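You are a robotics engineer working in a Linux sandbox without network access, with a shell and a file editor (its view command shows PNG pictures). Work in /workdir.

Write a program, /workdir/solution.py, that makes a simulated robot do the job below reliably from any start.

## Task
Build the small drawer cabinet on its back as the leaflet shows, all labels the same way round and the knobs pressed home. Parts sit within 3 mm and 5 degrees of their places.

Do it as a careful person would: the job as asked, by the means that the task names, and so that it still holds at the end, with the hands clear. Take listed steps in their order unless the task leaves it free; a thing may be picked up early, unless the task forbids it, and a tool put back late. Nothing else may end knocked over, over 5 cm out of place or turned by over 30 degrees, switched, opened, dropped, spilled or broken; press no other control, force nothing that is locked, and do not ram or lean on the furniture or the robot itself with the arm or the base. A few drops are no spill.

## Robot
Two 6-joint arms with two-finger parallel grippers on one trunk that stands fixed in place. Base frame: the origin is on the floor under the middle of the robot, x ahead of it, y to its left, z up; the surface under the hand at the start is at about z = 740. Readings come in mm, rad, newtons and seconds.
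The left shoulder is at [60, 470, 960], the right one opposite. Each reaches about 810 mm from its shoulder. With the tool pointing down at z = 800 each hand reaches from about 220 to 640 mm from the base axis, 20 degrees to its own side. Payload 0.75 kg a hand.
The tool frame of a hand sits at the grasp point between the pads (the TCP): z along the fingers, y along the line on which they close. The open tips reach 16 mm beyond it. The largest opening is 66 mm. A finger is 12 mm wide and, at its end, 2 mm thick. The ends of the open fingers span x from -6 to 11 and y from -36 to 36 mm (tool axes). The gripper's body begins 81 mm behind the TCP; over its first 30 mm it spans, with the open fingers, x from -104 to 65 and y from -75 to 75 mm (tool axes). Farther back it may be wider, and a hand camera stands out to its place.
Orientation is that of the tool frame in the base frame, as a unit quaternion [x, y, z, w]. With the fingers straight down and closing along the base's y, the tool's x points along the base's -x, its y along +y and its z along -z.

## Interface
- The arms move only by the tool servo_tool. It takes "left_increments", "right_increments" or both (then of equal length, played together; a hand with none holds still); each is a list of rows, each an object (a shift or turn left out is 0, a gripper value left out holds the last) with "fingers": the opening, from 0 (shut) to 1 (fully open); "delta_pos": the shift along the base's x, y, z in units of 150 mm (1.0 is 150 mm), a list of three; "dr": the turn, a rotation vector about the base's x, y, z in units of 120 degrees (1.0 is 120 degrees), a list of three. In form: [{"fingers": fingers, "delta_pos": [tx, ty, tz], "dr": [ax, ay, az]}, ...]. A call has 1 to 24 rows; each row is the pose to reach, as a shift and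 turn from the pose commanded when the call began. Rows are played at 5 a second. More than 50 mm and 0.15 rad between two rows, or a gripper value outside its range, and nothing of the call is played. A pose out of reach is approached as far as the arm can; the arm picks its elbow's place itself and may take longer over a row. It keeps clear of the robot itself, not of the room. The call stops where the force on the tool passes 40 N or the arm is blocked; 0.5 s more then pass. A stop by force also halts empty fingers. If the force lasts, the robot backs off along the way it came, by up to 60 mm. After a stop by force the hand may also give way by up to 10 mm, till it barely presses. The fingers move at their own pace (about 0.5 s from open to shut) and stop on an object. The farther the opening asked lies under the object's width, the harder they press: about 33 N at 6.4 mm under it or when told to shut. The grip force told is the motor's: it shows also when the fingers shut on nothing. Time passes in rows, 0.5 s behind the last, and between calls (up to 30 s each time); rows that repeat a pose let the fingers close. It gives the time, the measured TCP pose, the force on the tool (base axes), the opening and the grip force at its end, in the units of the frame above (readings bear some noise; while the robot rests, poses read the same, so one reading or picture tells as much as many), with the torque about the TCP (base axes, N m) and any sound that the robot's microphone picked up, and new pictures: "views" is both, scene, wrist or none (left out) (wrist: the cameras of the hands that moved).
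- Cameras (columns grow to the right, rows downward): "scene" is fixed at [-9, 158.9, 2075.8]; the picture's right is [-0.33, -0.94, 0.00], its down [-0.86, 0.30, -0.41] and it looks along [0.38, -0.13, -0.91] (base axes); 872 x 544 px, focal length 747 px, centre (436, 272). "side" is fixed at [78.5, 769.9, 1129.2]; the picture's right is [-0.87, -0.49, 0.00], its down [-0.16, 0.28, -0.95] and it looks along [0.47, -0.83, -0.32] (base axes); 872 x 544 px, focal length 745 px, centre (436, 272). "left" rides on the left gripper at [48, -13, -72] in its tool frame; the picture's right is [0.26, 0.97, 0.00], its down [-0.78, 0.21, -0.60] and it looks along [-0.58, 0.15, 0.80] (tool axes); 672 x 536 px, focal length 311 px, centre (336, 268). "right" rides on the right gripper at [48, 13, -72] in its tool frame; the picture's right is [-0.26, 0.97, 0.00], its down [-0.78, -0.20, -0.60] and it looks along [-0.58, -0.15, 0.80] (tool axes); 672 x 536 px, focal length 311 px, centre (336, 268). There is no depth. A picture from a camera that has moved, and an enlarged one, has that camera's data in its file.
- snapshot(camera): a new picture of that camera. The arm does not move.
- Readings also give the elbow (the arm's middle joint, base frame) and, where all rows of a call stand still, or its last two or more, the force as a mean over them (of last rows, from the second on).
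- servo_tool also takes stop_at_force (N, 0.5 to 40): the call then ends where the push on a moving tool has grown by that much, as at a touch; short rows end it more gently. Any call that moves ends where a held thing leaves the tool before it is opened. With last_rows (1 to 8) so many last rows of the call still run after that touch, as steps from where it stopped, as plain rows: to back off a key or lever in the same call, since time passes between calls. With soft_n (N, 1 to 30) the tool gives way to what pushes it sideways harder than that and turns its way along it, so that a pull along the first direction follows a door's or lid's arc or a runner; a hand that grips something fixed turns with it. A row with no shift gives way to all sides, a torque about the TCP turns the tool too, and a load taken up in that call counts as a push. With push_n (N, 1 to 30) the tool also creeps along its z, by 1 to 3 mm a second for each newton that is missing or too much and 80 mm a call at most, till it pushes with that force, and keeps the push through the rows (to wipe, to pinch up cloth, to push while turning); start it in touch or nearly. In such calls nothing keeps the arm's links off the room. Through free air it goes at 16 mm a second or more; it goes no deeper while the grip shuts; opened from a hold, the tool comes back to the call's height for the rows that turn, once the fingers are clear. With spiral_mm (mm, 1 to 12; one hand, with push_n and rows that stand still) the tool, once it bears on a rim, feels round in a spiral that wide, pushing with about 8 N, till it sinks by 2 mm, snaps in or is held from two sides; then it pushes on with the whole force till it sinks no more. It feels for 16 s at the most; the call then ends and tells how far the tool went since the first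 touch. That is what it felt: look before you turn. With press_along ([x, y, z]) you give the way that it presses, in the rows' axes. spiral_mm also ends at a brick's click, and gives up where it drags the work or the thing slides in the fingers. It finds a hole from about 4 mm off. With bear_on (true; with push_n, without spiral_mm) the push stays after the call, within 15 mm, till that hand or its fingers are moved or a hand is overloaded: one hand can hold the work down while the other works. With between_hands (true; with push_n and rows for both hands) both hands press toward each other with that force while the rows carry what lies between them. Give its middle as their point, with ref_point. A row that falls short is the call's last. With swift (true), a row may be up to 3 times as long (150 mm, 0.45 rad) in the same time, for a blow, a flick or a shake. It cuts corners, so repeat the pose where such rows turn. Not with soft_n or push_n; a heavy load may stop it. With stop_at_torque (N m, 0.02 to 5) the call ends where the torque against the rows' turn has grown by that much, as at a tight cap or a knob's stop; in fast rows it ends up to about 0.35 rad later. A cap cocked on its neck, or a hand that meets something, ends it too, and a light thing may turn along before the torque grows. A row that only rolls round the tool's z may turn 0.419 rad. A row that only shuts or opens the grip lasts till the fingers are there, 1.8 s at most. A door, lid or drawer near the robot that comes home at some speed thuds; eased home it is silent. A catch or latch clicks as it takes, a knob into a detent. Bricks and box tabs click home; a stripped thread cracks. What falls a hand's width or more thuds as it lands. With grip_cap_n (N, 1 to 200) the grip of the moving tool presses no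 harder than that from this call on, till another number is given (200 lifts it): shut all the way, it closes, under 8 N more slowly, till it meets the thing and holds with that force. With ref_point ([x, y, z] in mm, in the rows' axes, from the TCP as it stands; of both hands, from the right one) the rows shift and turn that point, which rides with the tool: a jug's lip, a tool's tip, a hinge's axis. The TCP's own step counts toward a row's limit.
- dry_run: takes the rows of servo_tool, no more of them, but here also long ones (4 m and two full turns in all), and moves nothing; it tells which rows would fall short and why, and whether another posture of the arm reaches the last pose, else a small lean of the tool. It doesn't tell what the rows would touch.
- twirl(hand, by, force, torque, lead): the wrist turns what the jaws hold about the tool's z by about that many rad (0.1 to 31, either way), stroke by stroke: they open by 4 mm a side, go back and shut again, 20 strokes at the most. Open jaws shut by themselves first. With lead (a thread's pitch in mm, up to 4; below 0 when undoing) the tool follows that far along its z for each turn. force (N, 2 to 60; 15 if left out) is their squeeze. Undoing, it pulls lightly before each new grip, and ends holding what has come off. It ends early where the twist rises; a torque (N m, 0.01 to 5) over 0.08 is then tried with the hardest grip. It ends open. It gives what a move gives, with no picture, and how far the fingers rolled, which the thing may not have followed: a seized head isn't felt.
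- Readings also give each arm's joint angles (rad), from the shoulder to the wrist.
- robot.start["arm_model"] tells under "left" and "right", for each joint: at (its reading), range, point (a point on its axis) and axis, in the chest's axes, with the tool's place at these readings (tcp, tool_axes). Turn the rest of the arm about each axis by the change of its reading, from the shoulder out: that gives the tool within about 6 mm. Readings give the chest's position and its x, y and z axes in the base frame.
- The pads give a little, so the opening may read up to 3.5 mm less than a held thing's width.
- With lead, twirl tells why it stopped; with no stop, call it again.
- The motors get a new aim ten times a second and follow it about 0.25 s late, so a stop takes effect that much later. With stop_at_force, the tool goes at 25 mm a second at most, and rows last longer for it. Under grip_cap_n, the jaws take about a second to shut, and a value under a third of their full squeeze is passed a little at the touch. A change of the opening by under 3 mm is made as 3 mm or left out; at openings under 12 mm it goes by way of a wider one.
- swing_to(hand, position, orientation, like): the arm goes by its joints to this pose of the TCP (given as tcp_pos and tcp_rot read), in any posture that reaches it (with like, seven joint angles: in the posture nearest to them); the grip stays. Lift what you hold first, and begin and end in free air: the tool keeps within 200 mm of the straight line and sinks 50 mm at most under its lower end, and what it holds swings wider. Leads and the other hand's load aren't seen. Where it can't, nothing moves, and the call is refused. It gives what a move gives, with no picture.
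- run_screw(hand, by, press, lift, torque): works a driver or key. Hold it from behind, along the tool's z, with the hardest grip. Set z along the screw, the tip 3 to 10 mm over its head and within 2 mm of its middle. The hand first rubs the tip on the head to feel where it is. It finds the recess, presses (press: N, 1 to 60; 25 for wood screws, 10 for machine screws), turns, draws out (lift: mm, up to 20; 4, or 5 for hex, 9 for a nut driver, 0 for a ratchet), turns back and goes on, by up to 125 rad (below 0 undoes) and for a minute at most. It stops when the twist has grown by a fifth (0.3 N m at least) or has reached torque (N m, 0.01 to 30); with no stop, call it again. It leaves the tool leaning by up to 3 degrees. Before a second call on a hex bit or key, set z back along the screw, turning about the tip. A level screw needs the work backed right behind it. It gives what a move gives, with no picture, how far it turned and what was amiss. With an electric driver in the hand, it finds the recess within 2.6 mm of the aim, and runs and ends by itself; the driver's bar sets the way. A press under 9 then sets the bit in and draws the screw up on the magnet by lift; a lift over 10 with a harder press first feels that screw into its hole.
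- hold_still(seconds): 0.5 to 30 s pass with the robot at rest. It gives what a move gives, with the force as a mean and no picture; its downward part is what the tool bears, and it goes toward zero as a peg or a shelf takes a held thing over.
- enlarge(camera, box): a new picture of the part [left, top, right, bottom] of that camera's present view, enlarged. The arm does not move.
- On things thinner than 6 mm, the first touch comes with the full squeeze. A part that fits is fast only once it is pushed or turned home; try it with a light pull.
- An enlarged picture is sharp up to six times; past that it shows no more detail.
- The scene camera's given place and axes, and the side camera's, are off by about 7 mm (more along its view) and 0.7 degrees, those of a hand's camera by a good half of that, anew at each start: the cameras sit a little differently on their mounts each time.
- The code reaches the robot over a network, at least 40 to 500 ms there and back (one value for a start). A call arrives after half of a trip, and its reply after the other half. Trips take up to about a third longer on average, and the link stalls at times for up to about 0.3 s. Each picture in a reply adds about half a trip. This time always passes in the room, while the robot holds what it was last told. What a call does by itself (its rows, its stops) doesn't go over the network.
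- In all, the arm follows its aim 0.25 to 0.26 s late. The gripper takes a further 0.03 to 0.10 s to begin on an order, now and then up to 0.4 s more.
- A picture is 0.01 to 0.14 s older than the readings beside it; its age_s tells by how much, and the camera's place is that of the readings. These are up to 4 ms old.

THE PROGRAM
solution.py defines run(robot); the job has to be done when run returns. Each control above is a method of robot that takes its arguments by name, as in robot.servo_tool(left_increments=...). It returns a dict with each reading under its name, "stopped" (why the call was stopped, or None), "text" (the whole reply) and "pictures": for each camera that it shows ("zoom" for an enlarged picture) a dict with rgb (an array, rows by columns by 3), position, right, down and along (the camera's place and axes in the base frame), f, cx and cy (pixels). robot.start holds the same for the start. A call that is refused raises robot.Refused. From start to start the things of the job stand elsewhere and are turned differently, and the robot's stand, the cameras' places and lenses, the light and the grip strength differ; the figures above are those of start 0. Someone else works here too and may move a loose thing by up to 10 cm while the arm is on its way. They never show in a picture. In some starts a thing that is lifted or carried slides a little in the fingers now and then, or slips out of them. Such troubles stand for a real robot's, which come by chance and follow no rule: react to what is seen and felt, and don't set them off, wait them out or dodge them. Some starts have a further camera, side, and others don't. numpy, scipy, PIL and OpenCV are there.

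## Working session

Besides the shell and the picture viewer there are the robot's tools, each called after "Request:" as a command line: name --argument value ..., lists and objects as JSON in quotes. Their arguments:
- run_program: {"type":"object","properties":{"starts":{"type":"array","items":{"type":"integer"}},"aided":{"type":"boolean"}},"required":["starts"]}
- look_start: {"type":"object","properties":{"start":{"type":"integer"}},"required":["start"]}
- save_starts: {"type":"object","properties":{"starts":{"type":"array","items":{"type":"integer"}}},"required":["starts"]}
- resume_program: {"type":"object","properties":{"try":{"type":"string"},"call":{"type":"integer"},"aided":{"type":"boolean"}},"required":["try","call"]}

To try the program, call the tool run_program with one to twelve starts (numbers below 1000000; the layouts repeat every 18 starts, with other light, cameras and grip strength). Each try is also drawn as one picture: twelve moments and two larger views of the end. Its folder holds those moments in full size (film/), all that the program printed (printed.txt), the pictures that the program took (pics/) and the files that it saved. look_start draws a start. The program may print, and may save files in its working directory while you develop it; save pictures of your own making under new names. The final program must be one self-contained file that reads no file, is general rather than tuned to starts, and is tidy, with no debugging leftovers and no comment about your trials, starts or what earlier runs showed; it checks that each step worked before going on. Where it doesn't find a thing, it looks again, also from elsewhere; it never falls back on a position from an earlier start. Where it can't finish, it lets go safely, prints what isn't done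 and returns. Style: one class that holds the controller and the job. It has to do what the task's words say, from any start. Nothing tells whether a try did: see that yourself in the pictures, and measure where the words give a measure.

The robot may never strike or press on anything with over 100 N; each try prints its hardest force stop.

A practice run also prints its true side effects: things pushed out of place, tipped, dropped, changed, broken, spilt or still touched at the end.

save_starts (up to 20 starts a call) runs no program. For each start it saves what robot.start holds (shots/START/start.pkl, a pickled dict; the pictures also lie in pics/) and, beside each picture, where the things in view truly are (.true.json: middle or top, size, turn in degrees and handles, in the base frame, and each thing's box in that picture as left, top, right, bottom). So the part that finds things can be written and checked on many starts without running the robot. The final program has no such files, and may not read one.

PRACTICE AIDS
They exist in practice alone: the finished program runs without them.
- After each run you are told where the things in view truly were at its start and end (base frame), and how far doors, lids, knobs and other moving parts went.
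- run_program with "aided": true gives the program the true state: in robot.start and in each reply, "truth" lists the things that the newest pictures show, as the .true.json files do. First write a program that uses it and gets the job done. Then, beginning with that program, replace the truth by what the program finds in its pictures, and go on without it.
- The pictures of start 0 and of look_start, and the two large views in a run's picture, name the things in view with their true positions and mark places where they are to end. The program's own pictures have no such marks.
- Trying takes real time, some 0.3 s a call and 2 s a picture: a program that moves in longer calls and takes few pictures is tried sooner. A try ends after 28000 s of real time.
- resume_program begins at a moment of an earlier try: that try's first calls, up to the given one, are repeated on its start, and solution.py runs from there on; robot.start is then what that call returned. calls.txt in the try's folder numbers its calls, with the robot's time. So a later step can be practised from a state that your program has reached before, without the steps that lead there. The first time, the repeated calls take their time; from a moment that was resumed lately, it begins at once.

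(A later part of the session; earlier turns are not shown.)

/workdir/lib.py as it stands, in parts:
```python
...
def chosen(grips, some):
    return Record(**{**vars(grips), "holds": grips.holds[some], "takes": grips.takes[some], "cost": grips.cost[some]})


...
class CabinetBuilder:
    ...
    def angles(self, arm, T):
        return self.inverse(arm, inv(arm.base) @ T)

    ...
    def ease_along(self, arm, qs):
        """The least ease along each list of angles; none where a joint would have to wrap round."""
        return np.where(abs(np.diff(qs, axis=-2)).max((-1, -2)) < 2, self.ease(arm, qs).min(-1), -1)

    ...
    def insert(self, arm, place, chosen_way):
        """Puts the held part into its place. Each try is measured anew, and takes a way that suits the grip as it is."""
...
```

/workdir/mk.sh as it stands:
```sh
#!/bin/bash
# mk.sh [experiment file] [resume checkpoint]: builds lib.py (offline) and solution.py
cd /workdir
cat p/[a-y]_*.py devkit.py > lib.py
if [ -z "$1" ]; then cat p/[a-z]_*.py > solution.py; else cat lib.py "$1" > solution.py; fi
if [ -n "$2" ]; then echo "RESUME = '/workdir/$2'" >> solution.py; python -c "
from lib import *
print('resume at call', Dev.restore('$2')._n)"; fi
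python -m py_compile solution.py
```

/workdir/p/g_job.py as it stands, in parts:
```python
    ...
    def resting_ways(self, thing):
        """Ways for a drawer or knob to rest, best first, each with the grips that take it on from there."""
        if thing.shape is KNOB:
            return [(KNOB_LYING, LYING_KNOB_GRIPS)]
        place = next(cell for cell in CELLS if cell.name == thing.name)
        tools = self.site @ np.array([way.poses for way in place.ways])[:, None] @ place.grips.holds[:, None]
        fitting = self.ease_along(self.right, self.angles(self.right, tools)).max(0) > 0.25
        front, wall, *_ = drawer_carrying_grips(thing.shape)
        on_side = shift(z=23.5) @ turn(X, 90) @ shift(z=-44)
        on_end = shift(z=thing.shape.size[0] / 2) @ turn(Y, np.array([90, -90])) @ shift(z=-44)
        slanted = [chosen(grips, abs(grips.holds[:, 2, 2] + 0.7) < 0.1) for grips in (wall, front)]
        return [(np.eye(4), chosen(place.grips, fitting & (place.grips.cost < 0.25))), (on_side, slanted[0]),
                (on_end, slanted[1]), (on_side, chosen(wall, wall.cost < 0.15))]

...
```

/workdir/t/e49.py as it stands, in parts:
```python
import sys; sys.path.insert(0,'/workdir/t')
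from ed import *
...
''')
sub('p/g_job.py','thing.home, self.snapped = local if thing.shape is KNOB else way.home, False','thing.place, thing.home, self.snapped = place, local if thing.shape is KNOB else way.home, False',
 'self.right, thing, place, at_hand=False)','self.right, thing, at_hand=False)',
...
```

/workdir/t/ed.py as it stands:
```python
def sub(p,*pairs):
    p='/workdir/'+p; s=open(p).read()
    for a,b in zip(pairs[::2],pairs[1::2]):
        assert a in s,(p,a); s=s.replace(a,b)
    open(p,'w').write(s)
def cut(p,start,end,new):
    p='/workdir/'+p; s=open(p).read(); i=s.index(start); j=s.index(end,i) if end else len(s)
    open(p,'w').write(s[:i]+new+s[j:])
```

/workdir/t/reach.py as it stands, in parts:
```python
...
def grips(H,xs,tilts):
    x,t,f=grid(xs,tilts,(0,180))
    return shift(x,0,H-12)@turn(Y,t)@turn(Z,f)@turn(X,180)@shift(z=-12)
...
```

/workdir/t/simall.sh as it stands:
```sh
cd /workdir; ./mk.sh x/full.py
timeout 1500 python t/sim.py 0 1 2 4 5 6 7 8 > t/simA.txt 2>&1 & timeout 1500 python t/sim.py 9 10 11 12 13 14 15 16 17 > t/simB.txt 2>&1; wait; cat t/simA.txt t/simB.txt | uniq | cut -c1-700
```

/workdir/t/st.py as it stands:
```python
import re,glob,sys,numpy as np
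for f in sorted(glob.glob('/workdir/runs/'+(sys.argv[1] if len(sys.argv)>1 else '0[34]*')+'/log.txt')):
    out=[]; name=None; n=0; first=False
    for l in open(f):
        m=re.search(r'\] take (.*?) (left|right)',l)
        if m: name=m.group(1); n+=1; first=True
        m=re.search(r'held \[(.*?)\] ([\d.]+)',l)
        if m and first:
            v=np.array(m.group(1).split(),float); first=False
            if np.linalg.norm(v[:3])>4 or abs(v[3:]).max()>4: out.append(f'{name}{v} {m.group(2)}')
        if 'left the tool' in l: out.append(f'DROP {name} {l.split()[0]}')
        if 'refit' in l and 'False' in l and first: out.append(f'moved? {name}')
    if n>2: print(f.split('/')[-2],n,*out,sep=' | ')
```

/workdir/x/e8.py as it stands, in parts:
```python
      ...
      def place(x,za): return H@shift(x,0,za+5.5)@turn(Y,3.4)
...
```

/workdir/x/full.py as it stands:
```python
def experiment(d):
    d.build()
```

```bash
cd /workdir && python - <<'EOF'
import sys; sys.path.insert(0,'/workdir/t')
from ed import *
sub('p/g_job.py','''        fitting = self.ease_along(self.right, self.angles(self.right, tools)).max(0) > 0.25
''','''        costs = np.where(self.ease_along(self.right, self.angles(self.right, tools)).max(0) > 0.25, place.grips.cost, np.inf)
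''','chosen(place.grips, fitting & (place.grips.cost < 0.25))','chosen(place.grips, costs < costs.min() + 0.25)')
EOF
bash t/simall.sh
```

```text
0 [356.  22.] -100 15s knob*:r3.1/0 ->(382,-396) board*:r1.2/15 side:l1.7/15 side:l2.0/0 plain:l2.0/20 plain:l2.2/1 plain:l1.7/0 slotte:l2.1/5 uprigh:l1.7/10 wide d:r1.8/5 blue d:r1.8/0 yellow:r1.8/5 green:r1.5/15 red dr*:r4.8/0 ->(437,-300) red dr:r1.4/20 knob:r2.0/0 knob:r1.8/15 knob:r2.0/0 knob:r1.4/30 knob:r1.2/46 35s
1 [322. -58.] -10 12s board*:r1.6/15 side:l1.0/20 side:l1.9/5 plain:r-0.5/40 plain:l2.2/5 plain:l1.2/20 slotte:l2.1/10 uprigh:l1.7/10 wide d:r1.9/1 blue d:r1.9/1 red dr:r1.9/0 green:r1.9/1 yellow:r1.8/0 knob:r1.9/0 knob:r1.8/15 knob:r1.6/15 knob:r1.3/30 knob:r1.3/30 23s
2 [328. -18.] -110 15s board*:r1.7/8 side:l1.6/15 side:l2.0/0 plain:l1.8/30 plain:l2.2/0 plain:l1.7/5 slotte:l2.1/10 uprigh:l1.7/10 yellow:r1.9/0 blue d:r1.9/0 green:r1.5/1 red dr:r1.5/10 wide d*:r4.9/1 ->(433,-315) wide d:r1.9/0 knob:r2.1/0 knob:r1.8/15 knob:r1.8/15 knob:r1.8/15 knob*:r3.5/0 ->(426,-308) knob:r1.1/46 33s
4 [368.  22.] -100 12s board*:l1.1/15 side:l1.7/15 side:l1.9/2 plain:l2.0/20 plain:l2.2/0 plain:l1.7/0 slotte:l2.1/5 uprigh:l1.7/10 wide d:r1.8/5 yellow:r1.7/5 blue d:r1.7/0 green:r1.5/20 red dr*:r4.4/23 ->(437,-300) red dr:r1.4/25 knob:r2.0/0 knob:r1.6/15 knob:r2.0/0 knob:r1.4/30 knob*:r3.0/0 ->(428,-315) knob:r1.2/46 30s
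5 [310.  22.] -90 11s knob*:r3.1/0 ->(400,-495) board*:l1.7/8 side:l1.6/15 side:l2.0/0 plain:l2.2/5 plain:l2.2/1 plain:l1.7/0 slotte:l2.1/0 uprigh:l1.7/10 blue d:r1.9/0 yellow:r1.8/0 green:r1.6/15 wide d:r1.6/5 red dr:r1.3/15 knob:r1.8/0 knob:r1.8/15 knob:r1.6/15 knob:r1.2/46 knob*:r2.5/0 ->(416,-307) knob:r1.1/46 26s
6 [364.  22.] -100 13s board*:r1.6/8 side:l1.6/15 side:l1.9/0 plain:l2.0/20 plain:l2.2/0 plain:l1.7/0 slotte:l2.1/5 uprigh:l1.7/10 wide d:r1.8/5 blue d:r1.8/0 yellow:r1.8/5 green:r1.5/20 red dr*:r3.2/40 ->(433,-300) red dr:r1.4/20 knob:r2.0/0 knob:r1.7/15 knob:r2.1/0 knob:r1.4/30 knob:r1.8/15 29s
7 [368.  30.] -100 15s knob*:r3.1/0 ->(486,-315) board*:r1.3/0 side:l1.7/15 side:l2.0/0 plain:l2.0/20 plain:l2.2/0 plain:l1.7/0 slotte:l2.1/5 uprigh:l1.7/10 wide d:r1.7/5 yellow:r1.7/5 blue d:r1.5/0 green:r1.4/20 red dr*:r4.5/10 ->(437,-240) red dr:r1.1/25 knob:r1.9/15 knob:r1.5/30 knob:r2.1/0 knob:r1.4/30 knob:r1.2/46 30s
8 [356.  22.] -100 13s yellow*:r4.2/19 ->(377,-210) board*:r1.2/25 side:l1.7/15 side:l2.0/0 plain:l2.0/20 plain:l2.2/0 plain:l1.7/0 slotte:l2.1/5 uprigh:l1.7/10 wide d:r1.8/5 blue d:r1.8/0 yellow:r1.8/5 green:r1.5/15 red dr*:r4.8/0 ->(437,-315) red dr:r1.4/20 knob:r2.0/0 knob:r1.8/15 knob:r1.8/15 knob*:r3.1/0 ->(422,-291) knob:r1.1/46 knob*:r2.2/30 ->(412,-279) knob:r1.2/46 42s
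MB 198
9 [356.  22.] -100 14s board*:l0.9/8 side:l1.7/10 side:l2.0/0 plain:l2.0/20 plain:l2.2/0 plain:l1.7/0 slotte:l2.1/5 uprigh:l1.7/10 blue d:r1.8/0 yellow:r1.8/5 wide d:r1.6/0 green:r0.7/10 red dr*:r4.4/20 ->(437,-300) red dr:r1.4/25 knob:r2.0/0 knob:r1.8/15 knob:r2.1/0 knob:r1.5/30 knob:r2.0/0 34s
10 [372. -26.] -110 10s yellow*:r1.5/13 ->(513,-285) board*:r2.1/0 side:l0.9/15 side:l1.8/5 plain:l0.4/40 plain:l2.2/5 plain:l1.6/10 slotte:l1.9/20 uprigh:l1.6/15 blue d:r1.8/0 green:r1.6/5 wide d*:r4.3/10 ->(549,-195) wide d:r1.8/5 red dr*:r4.5/10 ->(469,-405) red dr:r1.6/15 yellow*:r3.4/40 ->(469,-315) yellow:r1.9/0 knob:r2.1/0 knob:r1.9/15 knob:r2.1/0 knob:r1.9/15 knob:r2.0/0 34s
11 [408.  22.] -100 9s board*:r1.9/0 side:l1.2/15 side:l2.0/0 plain:l1.6/35 plain:l2.2/0 plain:l1.7/5 slotte:l2.0/15 uprigh:l1.7/10 yellow:r1.7/10 wide d:r1.4/5 green:r1.3/25 blue d*:r4.7/10 ->(457,-285) blue d:r1.8/5 red dr*:r4.5/10 ->(457,-270) red dr:r1.1/30 knob:r1.9/15 knob:r1.5/30 knob:r2.0/0 knob:r1.4/30 knob:r1.9/15 30s
12 [360. -18.] -110 12s yellow*:r4.1/18 ->(597,-345) board*:r2.1/0 side:l1.5/20 side:l1.9/5 plain:l1.2/40 plain:l2.2/5 plain:l1.7/10 slotte:l2.0/15 uprigh:l1.7/10 yellow:r1.9/5 blue d:r1.8/5 green:r1.7/9 wide d*:r4.8/1 ->(457,-330) wide d:r1.9/0 red dr*:r2.0/19 ->(457,-300) red dr:r1.6/15 knob:r2.1/0 knob:r1.9/15 knob:r2.1/0 knob:r1.8/15 knob:r2.1/0 29s
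13 [356.  22.] -100 14s yellow*:r3.4/29 ->(357,-525) board*:r1.6/0 side:l1.6/15 side:l2.0/0 plain:l2.0/20 plain:l2.2/0 plain:l1.7/0 slotte:l2.1/5 uprigh:l1.7/10 green:r1.5/20 wide d:r1.2/0 yellow:r0.9/0 blue d*:r4.9/0 ->(437,-300) blue d:r1.8/5 Setback: no red drawer can be taken up.
Setback: no red drawer can be taken up.
Stopped: too many setbacks in a row.
Not mounted: red drawer, knob, knob, knob, knob, knob
39s
14 [324. -10.] -110 17s board*:r1.6/0 side:l1.8/15 side:l2.0/0 plain:l1.9/25 plain:l2.2/0 plain:l1.7/5 slotte:l2.1/10 uprigh:l1.7/10 yellow:r1.9/0 blue d:r1.9/1 green:r1.3/1 wide d*:r4.9/1 ->(429,-300) wide d:r1.9/0 red dr*:r3.8/20 ->(429,-301) red dr*:r4.5/20 ->(429,-270) red dr:r1.7/10 knob:r2.1/0 knob:r1.9/15 knob:r2.0/0 knob:r1.8/15 knob:r1.8/15 44s
15 [352.  22.] -100 13s board*:r1.9/0 side:l1.7/10 side:l2.0/0 plain:l2.0/20 plain:l2.2/0 plain:l1.7/0 slotte:l2.1/5 uprigh:l1.7/10 wide d:r1.8/5 blue d:r1.8/0 yellow:r1.8/5 green:r1.5/15 red dr*:r4.8/0 ->(433,-300) red dr:r1.4/20 knob:r2.0/0 knob:r1.8/15 knob:r2.0/0 knob:r1.4/30 knob*:r3.2/0 ->(420,-307) knob:r1.1/46 35s
16 [310.  22.] -90 12s board*:r0.3/15 side:l1.6/15 side:l2.0/0 plain:l2.2/5 plain:l2.2/0 plain:l1.7/0 slotte:l2.1/0 uprigh:l1.7/10 blue d:r1.9/0 yellow:r1.9/0 wide d:r1.7/1 green:r1.6/15 red dr:r1.5/7 knob:r2.1/0 knob:r1.9/15 knob:r1.8/15 knob:r1.7/15 knob:r1.5/15 23s
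17 [352.   6.] -100 10s board*:l1.2/25 side:l1.4/15 side:l2.0/0 plain:l2.0/20 plain:l2.2/0 plain:l1.7/5 slotte:l2.1/5 uprigh:l1.7/10 blue d:r1.8/0 yellow:r1.8/5 wide d:r1.8/0 green:r1.6/15 red dr:r1.4/16 knob:r2.1/0 knob:r1.9/15 knob:r2.1/0 knob:r1.5/15 knob:r1.8/15 20s
MB 215
```

```bash
cd /workdir && ./mk.sh x/full.py && wc -l solution.py
```

```text
2333 solution.py
```

Request:
run_program --starts '[18,23,27,29,34,25]' --aided true

```text
start 18: the program ran to its end; ended at 1738 s after 746 calls; force stops 1, the hardest at 42 N; side effects: none; picture: runs/048_start18/film.png
truly, at the start (base frame, mm): grooved back board middle [500.0, -9.0, 746.0], turned -81.0 degrees; housed side panel middle [470.0, 347.0, 796.0], turned 0.0 degrees; housed side panel middle [470.0, 203.0, 796.0], turned 0.0 degrees; slotted panel middle [470.0, 239.0, 792.0], turned 0.0 degrees; short upright middle [470.0, 311.0, 792.0], turned 0.0 degrees; plain panel middle [470.0, 383.0, 792.0], turned 0.0 degrees; plain panel middle [470.0, 275.0, 792.0], turned 0.0 degrees; plain panel middle [470.0, 167.0, 792.0], turned 0.0 degrees; red drawer box middle [551.0, -303.0, 796.0], turned -1.0 degrees; yellow drawer box middle [431.0, -216.0, 796.0], turned 179.0 degrees; green drawer box middle [429.0, -301.0, 796.0], turned -1.0 degrees; blue drawer box middle [553.0, -218.0, 796.0], turned -1.0 degrees; wide drawer box middle [539.0, -413.0, 796.0], turned 173.0 degrees; wooden knob middle [328.0, -68.0, 748.0], turned 19.0 degrees; wooden knob middle [338.0, -250.0, 758.0], turned 89.0 degrees; wooden knob middle [337.0, -300.0, 758.0], turned 89.0 degrees
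truly, at the end (base frame, mm): grooved back board middle [351.0, 22.0, 746.0], turned -101.0 degrees; housed side panel middle [334.0, -73.0, 792.0], turned -11.0 degrees; housed side panel middle [370.0, 115.0, 792.0], turned 169.0 degrees; slotted panel middle [378.0, 16.0, 796.0], turned 79.0 degrees; short upright middle [378.0, 16.0, 796.0], turned -11.0 degrees; plain panel middle [272.0, 37.0, 796.0], turned 79.0 degrees; plain panel middle [325.0, 27.0, 796.0], turned 79.0 degrees; plain panel middle [431.0, 7.0, 796.0], turned -101.0 degrees; red drawer box middle [414.0, 57.0, 796.0], turned -101.0 degrees; yellow drawer box middle [397.0, -36.0, 796.0], turned -101.0 degrees; green drawer box middle [360.0, 68.0, 796.0], turned -101.0 degrees; blue drawer box middle [343.0, -25.0, 796.0], turned -101.0 degrees; wide drawer box middle [299.0, 31.0, 796.0], turned -101.0 degrees; wooden knob middle [396.0, -36.0, 846.0], turned -40.0 degrees; wooden knob middle [360.0, 68.0, 846.0], turned -49.0 degrees; wooden knob middle [299.0, 31.0, 846.0], turned -171.0 degrees
In pressing, the right arm was stopped: stopped in row 4 (right hand): the force on the tool passed its limit at 42 N (the readings are from after the stop); the commanded pose is now the measured one.
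done 17 of 17; calls 746 cpu 118

start 23: the program ran to its end; ended at 1853 s after 780 calls; force stops 0; side effects: none; picture: runs/048_start23/film.png
truly, at the start (base frame, mm): grooved back board middle [421.0, -13.0, 746.0], turned -90.0 degrees; housed side panel middle [443.0, 342.0, 796.0], turned -5.0 degrees; housed side panel middle [431.0, 199.0, 796.0], turned -5.0 degrees; slotted panel middle [434.0, 235.0, 792.0], turned -5.0 degrees; short upright middle [440.0, 306.0, 792.0], turned -5.0 degrees; plain panel middle [446.0, 378.0, 792.0], turned -5.0 degrees; plain panel middle [437.0, 271.0, 792.0], turned -5.0 degrees; plain panel middle [428.0, 163.0, 792.0], turned -5.0 degrees; red drawer box middle [496.0, -295.0, 796.0], turned 0.0 degrees; yellow drawer box middle [374.0, -210.0, 796.0], turned 180.0 degrees; green drawer box middle [340.0, -293.0, 796.0], turned -82.0 degrees; blue drawer box middle [496.0, -210.0, 796.0], turned 0.0 degrees; wide drawer box middle [435.0, -380.0, 796.0], turned 0.0 degrees; wooden knob middle [370.0, -161.0, 753.0], turned 76.0 degrees; wooden knob middle [291.0, -123.0, 748.0], turned 65.0 degrees; wooden knob middle [282.0, -295.0, 758.0], turned 90.0 degrees
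truly, at the end (base frame, mm): grooved back board middle [300.0, 19.0, 746.0], turned -88.0 degrees; housed side panel middle [303.0, -76.0, 792.0], turned 2.0 degrees; housed side panel middle [297.0, 115.0, 792.0], turned -178.0 degrees; slotted panel middle [327.0, 21.0, 796.0], turned -88.0 degrees; short upright middle [327.0, 21.0, 796.0], turned -178.0 degrees; plain panel middle [219.0, 17.0, 796.0], turned -88.0 degrees; plain panel middle [273.0, 18.0, 796.0], turned -88.0 degrees; plain panel middle [381.0, 22.0, 796.0], turned -88.0 degrees; red drawer box middle [353.0, 68.0, 796.0], turned -88.0 degrees; yellow drawer box middle [356.0, -27.0, 796.0], turned -88.0 degrees; green drawer box middle [298.0, 66.0, 796.0], turned -88.0 degrees; blue drawer box middle [301.0, -28.0, 796.0], turned -88.0 degrees; wide drawer box middle [246.0, 18.0, 796.0], turned -88.0 degrees; wooden knob middle [356.0, -27.0, 846.0], turned 72.0 degrees; wooden knob middle [353.0, 68.0, 846.0], turned -101.0 degrees; wooden knob middle [246.0, 18.0, 846.0], turned 137.0 degrees
Setback: no knob can be taken up.
Setback: the knob is not where it was.
done 17 of 17; calls 780 cpu 123

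start 27: the program ran to its end; ended at 1703 s after 729 calls; force stops 0; side effects: none; picture: runs/048_start27/film.png
truly, at the start (base frame, mm): grooved back board middle [513.0, -6.0, 746.0], turned 92.0 degrees; housed side panel middle [481.0, 348.0, 796.0], turned 8.0 degrees; housed side panel middle [502.0, 205.0, 796.0], turned 8.0 degrees; slotted panel middle [497.0, 241.0, 792.0], turned 8.0 degrees; short upright middle [486.0, 312.0, 792.0], turned 8.0 degrees; plain panel middle [476.0, 383.0, 792.0], turned 8.0 degrees; plain panel middle [492.0, 276.0, 792.0], turned 8.0 degrees; plain panel middle [507.0, 170.0, 792.0], turned 8.0 degrees; red drawer box middle [635.0, -284.0, 792.0], turned -18.0 degrees; yellow drawer box middle [398.0, -170.0, 796.0], turned 1.0 degrees; green drawer box middle [407.0, -397.0, 796.0], turned 31.0 degrees; blue drawer box middle [546.0, -210.0, 796.0], turned 0.0 degrees; wide drawer box middle [562.0, -398.0, 796.0], turned -8.0 degrees; wooden knob middle [332.0, -195.0, 758.0], turned 90.0 degrees; wooden knob middle [332.0, -245.0, 758.0], turned 90.0 degrees; wooden knob middle [332.0, -295.0, 758.0], turned 90.0 degrees
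truly, at the end (base frame, mm): grooved back board middle [352.0, 21.0, 746.0], turned 81.0 degrees; housed side panel middle [337.0, -73.0, 792.0], turned -9.0 degrees; housed side panel middle [368.0, 116.0, 792.0], turned 171.0 degrees; slotted panel middle [379.0, 17.0, 796.0], turned 81.0 degrees; short upright middle [379.0, 17.0, 796.0], turned -8.0 degrees; plain panel middle [272.0, 34.0, 796.0], turned 81.0 degrees; plain panel middle [325.0, 25.0, 796.0], turned -99.0 degrees; plain panel middle [432.0, 8.0, 796.0], turned -99.0 degrees; red drawer box middle [414.0, 59.0, 796.0], turned -99.0 degrees; yellow drawer box middle [398.0, -33.0, 796.0], turned -99.0 degrees; green drawer box middle [360.0, 67.0, 796.0], turned -99.0 degrees; blue drawer box middle [345.0, -26.0, 796.0], turned -99.0 degrees; wide drawer box middle [299.0, 29.0, 796.0], turned -99.0 degrees; wooden knob middle [345.0, -26.0, 846.0], turned -157.0 degrees; wooden knob middle [360.0, 67.0, 846.0], turned 158.0 degrees; wooden knob middle [299.0, 29.0, 846.0], turned -68.0 degrees
Setback: the left arm was stopped: stopped in row 9 (left hand): the held thing left the tool; the commanded pose is now the measured one.
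done 17 of 17; calls 729 cpu 107

start 29: the program ran to its end; ended at 1766 s after 783 calls; force stops 3, the hardest at 44 N; side effects: none; picture: runs/048_start29/film.png
truly, at the start (base frame, mm): grooved back board middle [509.0, 6.0, 746.0], turned -84.0 degrees; housed side panel middle [514.0, 347.0, 796.0], turned 1.0 degrees; housed side panel middle [517.0, 203.0, 796.0], turned 1.0 degrees; slotted panel middle [516.0, 239.0, 792.0], turned 1.0 degrees; short upright middle [514.0, 311.0, 792.0], turned 1.0 degrees; plain panel middle [513.0, 383.0, 792.0], turned 1.0 degrees; plain panel middle [515.0, 275.0, 792.0], turned 1.0 degrees; plain panel middle [517.0, 168.0, 792.0], turned 1.0 degrees; red drawer box middle [593.0, -309.0, 796.0], turned -6.0 degrees; yellow drawer box middle [481.0, -212.0, 796.0], turned 174.0 degrees; green drawer box middle [472.0, -296.0, 796.0], turned -6.0 degrees; blue drawer box middle [602.0, -224.0, 796.0], turned -6.0 degrees; wide drawer box middle [524.0, -387.0, 796.0], turned -6.0 degrees; wooden knob middle [391.0, -187.0, 758.0], turned 84.0 degrees; wooden knob middle [386.0, -237.0, 758.0], turned 84.0 degrees; wooden knob middle [380.0, -287.0, 758.0], turned 84.0 degrees
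truly, at the end (base frame, mm): grooved back board middle [410.0, 20.0, 746.0], turned -102.0 degrees; housed side panel middle [391.0, -74.0, 792.0], turned -12.0 degrees; housed side panel middle [430.0, 113.0, 792.0], turned 168.0 degrees; slotted panel middle [437.0, 14.0, 796.0], turned -102.0 degrees; short upright middle [437.0, 14.0, 796.0], turned -12.0 degrees; plain panel middle [332.0, 36.0, 796.0], turned 78.0 degrees; plain panel middle [384.0, 25.0, 796.0], turned -102.0 degrees; plain panel middle [490.0, 4.0, 796.0], turned -102.0 degrees; red drawer box middle [474.0, 55.0, 796.0], turned -102.0 degrees; yellow drawer box middle [454.0, -37.0, 796.0], turned -102.0 degrees; green drawer box middle [420.0, 66.0, 796.0], turned -102.0 degrees; blue drawer box middle [402.0, -27.0, 796.0], turned -102.0 degrees; wide drawer box middle [357.0, 30.0, 796.0], turned -102.0 degrees; wooden knob middle [357.0, 30.0, 846.0], turned -55.0 degrees; wooden knob middle [420.0, 66.0, 847.0], turned 113.0 degrees; wooden knob middle [402.0, -27.0, 846.0], turned 177.0 degrees
Setback: the red drawer is not where it was.
In pressing, the right arm was stopped: stopped in row 5 (right hand): the force on the tool passed its limit at 40 N (the readings are from after the stop); the commanded pose is now the measured one.
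In pressing, the right arm was stopped: stopped in row 5 (right hand): the force on the tool passed its limit at 44 N (the readings are from after the stop); the commanded pose is now the measured one.
In pressing, the right arm was stopped: stopped in row 3 (right hand): the force on the tool passed its limit at 40 N (the readings are from after the stop); the commanded pose is now the measured one.
A knob sits in its hole, but was not heard to snap in.
done 17 of 17; calls 783 cpu 117

start 34: the program ran to its end; ended at 1615 s after 684 calls; force stops 1, the hardest at 44 N; side effects: none; picture: runs/048_start34/film.png
truly, at the start (base frame, mm): grooved back board middle [466.0, -13.0, 746.0], turned 108.0 degrees; housed side panel middle [420.0, 347.0, 796.0], turned 0.0 degrees; housed side panel middle [420.0, 203.0, 796.0], turned 0.0 degrees; slotted panel middle [420.0, 239.0, 792.0], turned 0.0 degrees; short upright middle [420.0, 311.0, 792.0], turned 0.0 degrees; plain panel middle [420.0, 383.0, 792.0], turned 0.0 degrees; plain panel middle [420.0, 275.0, 792.0], turned 0.0 degrees; plain panel middle [420.0, 167.0, 792.0], turned 0.0 degrees; red drawer box middle [581.0, -311.0, 792.0], turned -179.0 degrees; yellow drawer box middle [374.0, -210.0, 796.0], turned 180.0 degrees; green drawer box middle [431.0, -297.0, 796.0], turned -44.0 degrees; blue drawer box middle [496.0, -210.0, 796.0], turned 0.0 degrees; wide drawer box middle [435.0, -380.0, 796.0], turned 0.0 degrees; wooden knob middle [282.0, -195.0, 758.0], turned 90.0 degrees; wooden knob middle [282.0, -245.0, 758.0], turned 90.0 degrees; wooden knob middle [282.0, -295.0, 758.0], turned 90.0 degrees
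truly, at the end (base frame, mm): grooved back board middle [298.0, 19.0, 746.0], turned 92.0 degrees; housed side panel middle [301.0, -77.0, 792.0], turned 2.0 degrees; housed side panel middle [296.0, 115.0, 792.0], turned -178.0 degrees; slotted panel middle [325.0, 19.0, 796.0], turned -88.0 degrees; short upright middle [325.0, 19.0, 796.0], turned 1.0 degrees; plain panel middle [217.0, 17.0, 796.0], turned -88.0 degrees; plain panel middle [271.0, 18.0, 796.0], turned 92.0 degrees; plain panel middle [379.0, 21.0, 796.0], turned -88.0 degrees; red drawer box middle [351.0, 67.0, 796.0], turned -88.0 degrees; yellow drawer box middle [354.0, -27.0, 796.0], turned -89.0 degrees; green drawer box middle [297.0, 65.0, 796.0], turned -88.0 degrees; blue drawer box middle [299.0, -29.0, 796.0], turned -89.0 degrees; wide drawer box middle [244.0, 17.0, 796.0], turned -88.0 degrees; wooden knob middle [244.0, 17.0, 846.0], turned -104.0 degrees; wooden knob middle [297.0, 65.0, 846.0], turned -42.0 degrees; wooden knob middle [299.0, -29.0, 846.0], turned -104.0 degrees
Setback: something is in the left hand's way.
In pressing, the right arm was stopped: stopped in row 4 (right hand): the force on the tool passed its limit at 44 N (the readings are from after the stop); the commanded pose is now the measured one.
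done 17 of 17; calls 684 cpu 97

start 25: the program ran to its end; ended at 1888 s after 768 calls; force stops 0; side effects: none; picture: runs/048_start25/film.png
truly, at the start (base frame, mm): grooved back board middle [472.0, 8.0, 746.0], turned -91.0 degrees; housed side panel middle [502.0, 344.0, 796.0], turned -6.0 degrees; housed side panel middle [486.0, 201.0, 796.0], turned -6.0 degrees; slotted panel middle [490.0, 237.0, 792.0], turned -6.0 degrees; short upright middle [498.0, 308.0, 792.0], turned -6.0 degrees; plain panel middle [506.0, 380.0, 792.0], turned -6.0 degrees; plain panel middle [494.0, 273.0, 792.0], turned -6.0 degrees; plain panel middle [482.0, 165.0, 792.0], turned -6.0 degrees; red drawer box middle [578.0, -304.0, 796.0], turned 16.0 degrees; yellow drawer box middle [405.0, -208.0, 796.0], turned -104.0 degrees; green drawer box middle [395.0, -354.0, 796.0], turned -80.0 degrees; blue drawer box middle [546.0, -210.0, 796.0], turned 0.0 degrees; wide drawer box middle [540.0, -399.0, 796.0], turned -16.0 degrees; wooden knob middle [332.0, -195.0, 758.0], turned 90.0 degrees; wooden knob middle [326.0, -72.0, 748.0], turned -141.0 degrees; wooden knob middle [332.0, -295.0, 758.0], turned 90.0 degrees
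truly, at the end (base frame, mm): grooved back board middle [362.0, 32.0, 746.0], turned -100.0 degrees; housed side panel middle [380.0, 126.0, 792.0], turned 170.0 degrees; housed side panel middle [345.0, -62.0, 792.0], turned -10.0 degrees; slotted panel middle [389.0, 27.0, 796.0], turned 79.0 degrees; short upright middle [389.0, 27.0, 796.0], turned 169.0 degrees; plain panel middle [283.0, 47.0, 796.0], turned -101.0 degrees; plain panel middle [336.0, 37.0, 796.0], turned 79.0 degrees; plain panel middle [442.0, 17.0, 796.0], turned -100.0 degrees; red drawer box middle [425.0, 69.0, 796.0], turned -100.0 degrees; yellow drawer box middle [407.0, -24.0, 796.0], turned -101.0 degrees; green drawer box middle [371.0, 79.0, 796.0], turned -100.0 degrees; blue drawer box middle [354.0, -14.0, 796.0], turned -101.0 degrees; wide drawer box middle [309.0, 42.0, 796.0], turned -100.0 degrees; wooden knob middle [309.0, 42.0, 846.0], turned -40.0 degrees; wooden knob middle [407.0, -24.0, 846.0], turned -65.0 degrees; wooden knob middle [354.0, -14.0, 846.0], turned -131.0 degrees
done 17 of 17; calls 768 cpu 113
```

```bash
cd /workdir && cp -r p /tmp/p_048 && for s in 18 23 27 29 34 25; do echo "== $s"; grep "lead_in False\|latch_in False\|!!\|STOPPED\|find_panel\|knob?\|refit.*False\|REFUSED" runs/048_start$s/log.txt | cut -c1-150; done; python t/st.py '048*'
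```

```text
== 18
[81 t=231]   knob? [340. -62. 744.] 3 views [340. -64. 744.] tilt 73.0 0.87
[207 t=544]   latch_in False [ 1.5  4.2  7.4  0.9 -0.7 -0.2]
[605] STOPPED stopped in row 4 (right hand): the force on the tool passed its limit at 42 N (the readings are from after the stop); the commanded pose
!! In pressing, the right arm was stopped: stopped in row 4 (right hand): the force on the tool passed its limit at 42 N (the readings are from after 
!! done 17 of 17; calls 746 cpu 118
== 23
[73 t=192]   knob? [ 376. -173.  744.] 0 views [ 376. -173.  744.] tilt 73.0 0.0
[83 t=237]   knob? [ 299. -112.  744.] 3 views [ 299. -112.  744.] tilt 73.0 0.87
[92 t=250]   knob? [ 560. -371.  756.] 3 views [ 540. -356.  756.] tilt 73.0 0.63
!! Setback: no knob can be taken up.
[687 t=1650]   knob? [ 381. -167.  744.] 3 views [ 381. -167.  758.] tilt 120.0 0.78
[702 t=1691]   refit knob False 0.16 [0. 0. 0. 0. 0. 0.]
!! Setback: the knob is not where it was.
[732 t=1743]   knob? [ 424. -315.  756.] 3 views [ 423. -316.  756.] tilt 73.0 0.69
!! done 17 of 17; calls 780 cpu 123
== 27
[176 t=465]   latch_in False [-0.1  3.9  8.5  0.4 -0.7  0.8]
[209] STOPPED stopped in row 9 (left hand): the held thing left the tool; the commanded pose is now the measured one
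!! Setback: the left arm was stopped: stopped in row 9 (left hand): the held thing left the tool; the commanded pose is now the measured one.
[224 t=560]   find_panel 0.75 [473. 383. 748.] 1.0
[573 t=1381]   lead_in False [ 1.   4.8  5.8 -0.2 -0.3  0.3]
!! done 17 of 17; calls 729 cpu 107
== 29
[448 t=1080]   refit drawer False 0.13 [0. 0. 0. 0. 0. 0.]
!! Setback: the red drawer is not where it was.
[591] STOPPED stopped in row 5 (right hand): the force on the tool passed its limit at 40 N (the readings are from after the stop); the commanded pose
!! In pressing, the right arm was stopped: stopped in row 5 (right hand): the force on the tool passed its limit at 40 N (the readings are from after 
[607] STOPPED stopped in row 5 (right hand): the force on the tool passed its limit at 44 N (the readings are from after the stop); the commanded pose
!! In pressing, the right arm was stopped: stopped in row 5 (right hand): the force on the tool passed its limit at 44 N (the readings are from after 
[622] STOPPED stopped in row 3 (right hand): the force on the tool passed its limit at 40 N (the readings are from after the stop); the commanded pose
!! In pressing, the right arm was stopped: stopped in row 3 (right hand): the force on the tool passed its limit at 40 N (the readings are from after 
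!! A knob sits in its hole, but was not heard to snap in.
[698 t=1587]   lead_in False [-0.8  2.6  5.9 -0.2 -0.  -0.4]
!! done 17 of 17; calls 783 cpu 117
== 34
!! Setback: something is in the left hand's way.
[143 t=368]   find_panel 0.98 [309. -78. 745.] 0.0
[635] STOPPED stopped in row 4 (right hand): the force on the tool passed its limit at 44 N (the readings are from after the stop); the commanded pose
!! In pressing, the right arm was stopped: stopped in row 4 (right hand): the force on the tool passed its limit at 44 N (the readings are from after 
!! done 17 of 17; calls 684 cpu 97
== 25
[102 t=299]   knob? [325. -85. 744.] 3 views [325. -86. 744.] tilt 73.0 0.82
[292 t=777]   latch_in False [ 1.  -4.2  6.8 -0.4  0.2 -0.4]
[614 t=1538]   lead_in False [-0.9  2.9  6.3 -0.4  0.5  0.1]
!! done 17 of 17; calls 768 cpu 113
048_start18 | 20 | knob[-6.3 -0.8  1.3 -2.5 -1.5 -0. ] 0.54 | knob[-0.1  1.3  1.6  4.1  1.7 -0. ] 0.84
048_start23 | 21 | side[-4.   1.1  0.8  0.  -0.2  0.1] 0.94 | moved? knob
048_start25 | 20 | plain panel[ 5.4  0.9 -0.3 -1.1  0.1 -0.4] 0.85 | slotted panel[ 4.1 -1.6  0.4  0.3 -0.9 -0.3] 0.88
048_start27 | 20 | DROP plain panel [209] | DROP plain panel !!
048_start29 | 21 | plain panel[-3.3 -0.9  2.1  0.1 -0.6 -0.1] 0.79 | moved? red drawer | knob[ 3.6 -0.9  3.2 -2.4 -2.   0. ] 0.9
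048_start34 | 18 | side[-4.5 -0.7 -0.2  0.4  0.4 -0.1] 0.91 | upright[-6.  -1.4  0.1  0.1  0.   0.2] 0.87
```

```bash
cd /workdir && grep -v "CK" runs/048_start29/log.txt | cut -c1-170 | tail -72
```

```text
[470 t=1127]   refit drawer True 1.0 [ 0.3 -0.3  0.  -0.   0.1  0.3]
[473 t=1133]   taken: open 46.4 moved [ 1.4 -1.1  0.2 -0.  -0.2  0.1]
[475 t=1135] set down [ 457. -270.  752.] [0. 0. 1.]
[480 t=1148] take red drawer right merit 1.2 lean 30 [ 457. -270.  752.] for [-47.  54.  12.]
[483 t=1156]   refit drawer True 1.0 [-0.1 -0.3 -0.8  0.3  0.   0.2]
[486 t=1162]   taken: open 46.1 moved [-0.3 -0.2 -1.   0.3  0.   0.3]
[491 t=1176]   watch: board [ 0.8  0.4 -0.4 -0.1 -0.  -0.2] held [-0.9 -0.1  0.  -0.3 -0.1  0.1] 0.85 185
[500 t=1205]   lead_in True [-1.4 -0.7 18.2 -0.1  0.3 -0.1]
[504 t=1210]   misplaced 3.4 1.0 134 [ 3.2 -0.2  2.1  0.1 -1.5 -0.2]
[510 t=1218]   misplaced 0.9 0.85 536 [-0.7  0.   0.2  0.1 -0.1 -0. ]
[510 t=1218] take knob right merit 1.9 lean 15 [ 384. -188.  746.] for [  0. -54.  94.]
[512 t=1224]   refit knob True 0.71 [-3.   0.9  0.   0.   0.   0. ]
[516 t=1232]   taken: open 16.6 moved [-3.9  1.5 -0.6  0.3  0.3 -0.1]
[528 t=1252]   watch: board [-0.5 -0.6 -0.5  0.1  0.   0.2] held [ 3.1 -0.5  1.6 -1.5 -2.  -0. ] 0.9 221
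[539 t=1278]   lead_in True [-0.4 -0.3  0.7 -0.3  0.2 -0.1]
[541 t=1281]   pressing [350.  30. 859.] ()
[550 t=1298]   press True
[550 t=1298] take knob right merit 1.5 lean 30 [ 378. -238.  746.] for [-47.   0.  94.]
[552 t=1303]   refit knob True 0.9 [-1.3 -0.3  0.   0.   0.   0. ]
[557 t=1311]   taken: open 16.6 moved [ -0.9   0.   -0.5  -0.   -0.2 149.7]
[570 t=1335]   watch: board [-0.1  0.3 -0.2 -0.2  0.2 -0.2] held [-0.3  0.   1.6  0.6  1.6 -0. ] 0.83 234
[580 t=1359]   lead_in True [-0.   0.8  1.3 -0.2 -0.1 -0.1]
[582 t=1363]   pressing [413.  66. 859.] ()
[591] STOPPED stopped in row 5 (right hand): the force on the tool passed its limit at 40 N (the readings are from after the stop); the commanded pose is now the measured
!! In pressing, the right arm was stopped: stopped in row 5 (right hand): the force on the tool passed its limit at 40 N (the readings are from after the stop); the comma
[595 t=1389]   misplaced 2.1 1.0 107 [ 1.1  0.9  1.6 -0.  -0.4  0. ]
[595 t=1389]   pressing [413.  66. 859.] ()
[607] STOPPED stopped in row 5 (right hand): the force on the tool passed its limit at 44 N (the readings are from after the stop); the commanded pose is now the measured
!! In pressing, the right arm was stopped: stopped in row 5 (right hand): the force on the tool passed its limit at 44 N (the readings are from after the stop); the comma
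[611 t=1417]   misplaced 1.2 1.0 103 [-0.6 -0.8  0.8 -0.   0.3 -0. ]
[611 t=1417]   pressing [413.  66. 859.] ()
[622] STOPPED stopped in row 3 (right hand): the force on the tool passed its limit at 40 N (the readings are from after the stop); the commanded pose is now the measured
!! In pressing, the right arm was stopped: stopped in row 3 (right hand): the force on the tool passed its limit at 40 N (the readings are from after the stop); the comma
[626 t=1444]   misplaced 2.0 1.0 104 [ 0.   0.3  1.9 -0.   0.2 -0. ]
!! A knob sits in its hole, but was not heard to snap in.
[626 t=1444]   press False
[626 t=1444] take knob right merit 2.0 lean 0 [ 373. -288.  746.] for [47.  0. 94.]
[630 t=1451]   refit knob True 0.75 [-2.1 -0.3  0.   0.   0.   0. ]
[636 t=1460]   taken: open 16.6 moved [-2.2 -0.8 -0.2 -0.2  0.   0.3]
[650 t=1488]   watch: board [ 0.6 -0.5 -0.1 -0.   0.1  0.4] held [ 2.1  0.1  1.9  0.6 -0.3  0. ] 0.85 232
[659 t=1509]   lead_in True [-0.1 -2.   0.1 -0.4 -0.2  0.2]
[661 t=1512]   pressing [393. -27. 860.] ()
[668 t=1525]   press True
[668 t=1525] take knob right merit 1.4 lean 30 [ 367. -338.  746.] for [-47.  54.  94.]
[670 t=1528]   refit knob True 0.72 [-1.9 -1.1  0.   0.   0.   0. ]
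[676 t=1538]   taken: open 16.6 moved [-1.9 -1.6 -0.5 -0.1 -0.1 60.2]
[688 t=1558]   watch: board [-0.1  0.8 -0.7 -0.1  0.1 -0.1] held [ 2.4  0.   1.  -0.8 -0.5 -0. ] 0.73 241
[698 t=1587]   lead_in False [-0.8  2.6  5.9 -0.2 -0.  -0.4]
[710 t=1606]   watch: board [ 0.3  0.4  0.4  0.1 -0.  -0.1] held [-0.2  0.2  0.1  1.6  0.2 -0. ] 0.9 250
[722 t=1638]   lead_in True [-1.3  0.8  0.5 -0.   0.4 -0.2]
[724 t=1641]   pressing [466.  54. 858.] ()
[732 t=1659]   press True
[732 t=1659] take knob right merit 1.9 lean 15 [ 360. -386.  746.] for [47. 54. 94.]
[735 t=1666]   refit knob True 0.76 [-1.  -2.9  0.   0.   0.   0. ]
[740 t=1674]   taken: open 16.6 moved [-2.2 -3.3 -1.4 -0.   0.2 60.2]
[753 t=1697]   watch: board [-0.1 -0.7  0.3 -0.1 -0.1  0. ] held [ 3.6 -0.9  3.2 -2.4 -2.   0. ] 0.9 235
[761 t=1718]   lead_in True [ 0.  -1.3  0.9 -0.4  0.1 -0.3]
[763 t=1722]   pressing [446. -39. 859.] ()
[771 t=1740]   press True
[781 t=1757]   misplaced 1.4 0.98 366 [-0.6 -0.1  0.1 -0.1 -0.4  0. ]
[781 t=1757]   misplaced 0.7 0.94 422 [-0.5 -0.3 -0.1 -0.1 -0.1  0. ]
[781 t=1757]   misplaced 0.7 0.97 340 [ 0.6  0.  -0.3 -0.   0.  -0. ]
[781 t=1757]   misplaced 1.5 0.98 202 [-0.6  0.6 -0.3 -0.  -0.3 -0.1]
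[781 t=1757]   misplaced 1.3 0.94 127 [ 1.2  0.5  0.3 -0.1 -0.2  0.3]
[781 t=1757]   misplaced 1.4 0.88 527 [ 0.7  0.6  0.6  0.4 -0.4 -0.1]
[781 t=1757]   misplaced 1.7 0.9 375 [ 0.9  0.1 -0.5  0.   0.3 -0.1]
[781 t=1757]   misplaced 1.3 0.9 348 [-0.1  0.   0.7  0.2 -0.4 -0.1]
[781 t=1757]   misplaced 0.6 0.96 371 [ 0.2  0.1  0.3  0.3 -0.  -0.1]
[781 t=1757]   misplaced 1.7 0.96 418 [-0.5  0.3  1.   0.5 -0.2 -0. ]
[781 t=1757]   misplaced 1.4 0.97 490 [-0.8 -1.   0.  -0.1 -0.2 -0. ]
[781 t=1757]   misplaced 0.3 0.98 330 [ 0.3 -0.   0.1  0.1 -0.1 -0. ]
!! done 17 of 17; calls 783 cpu 117
```

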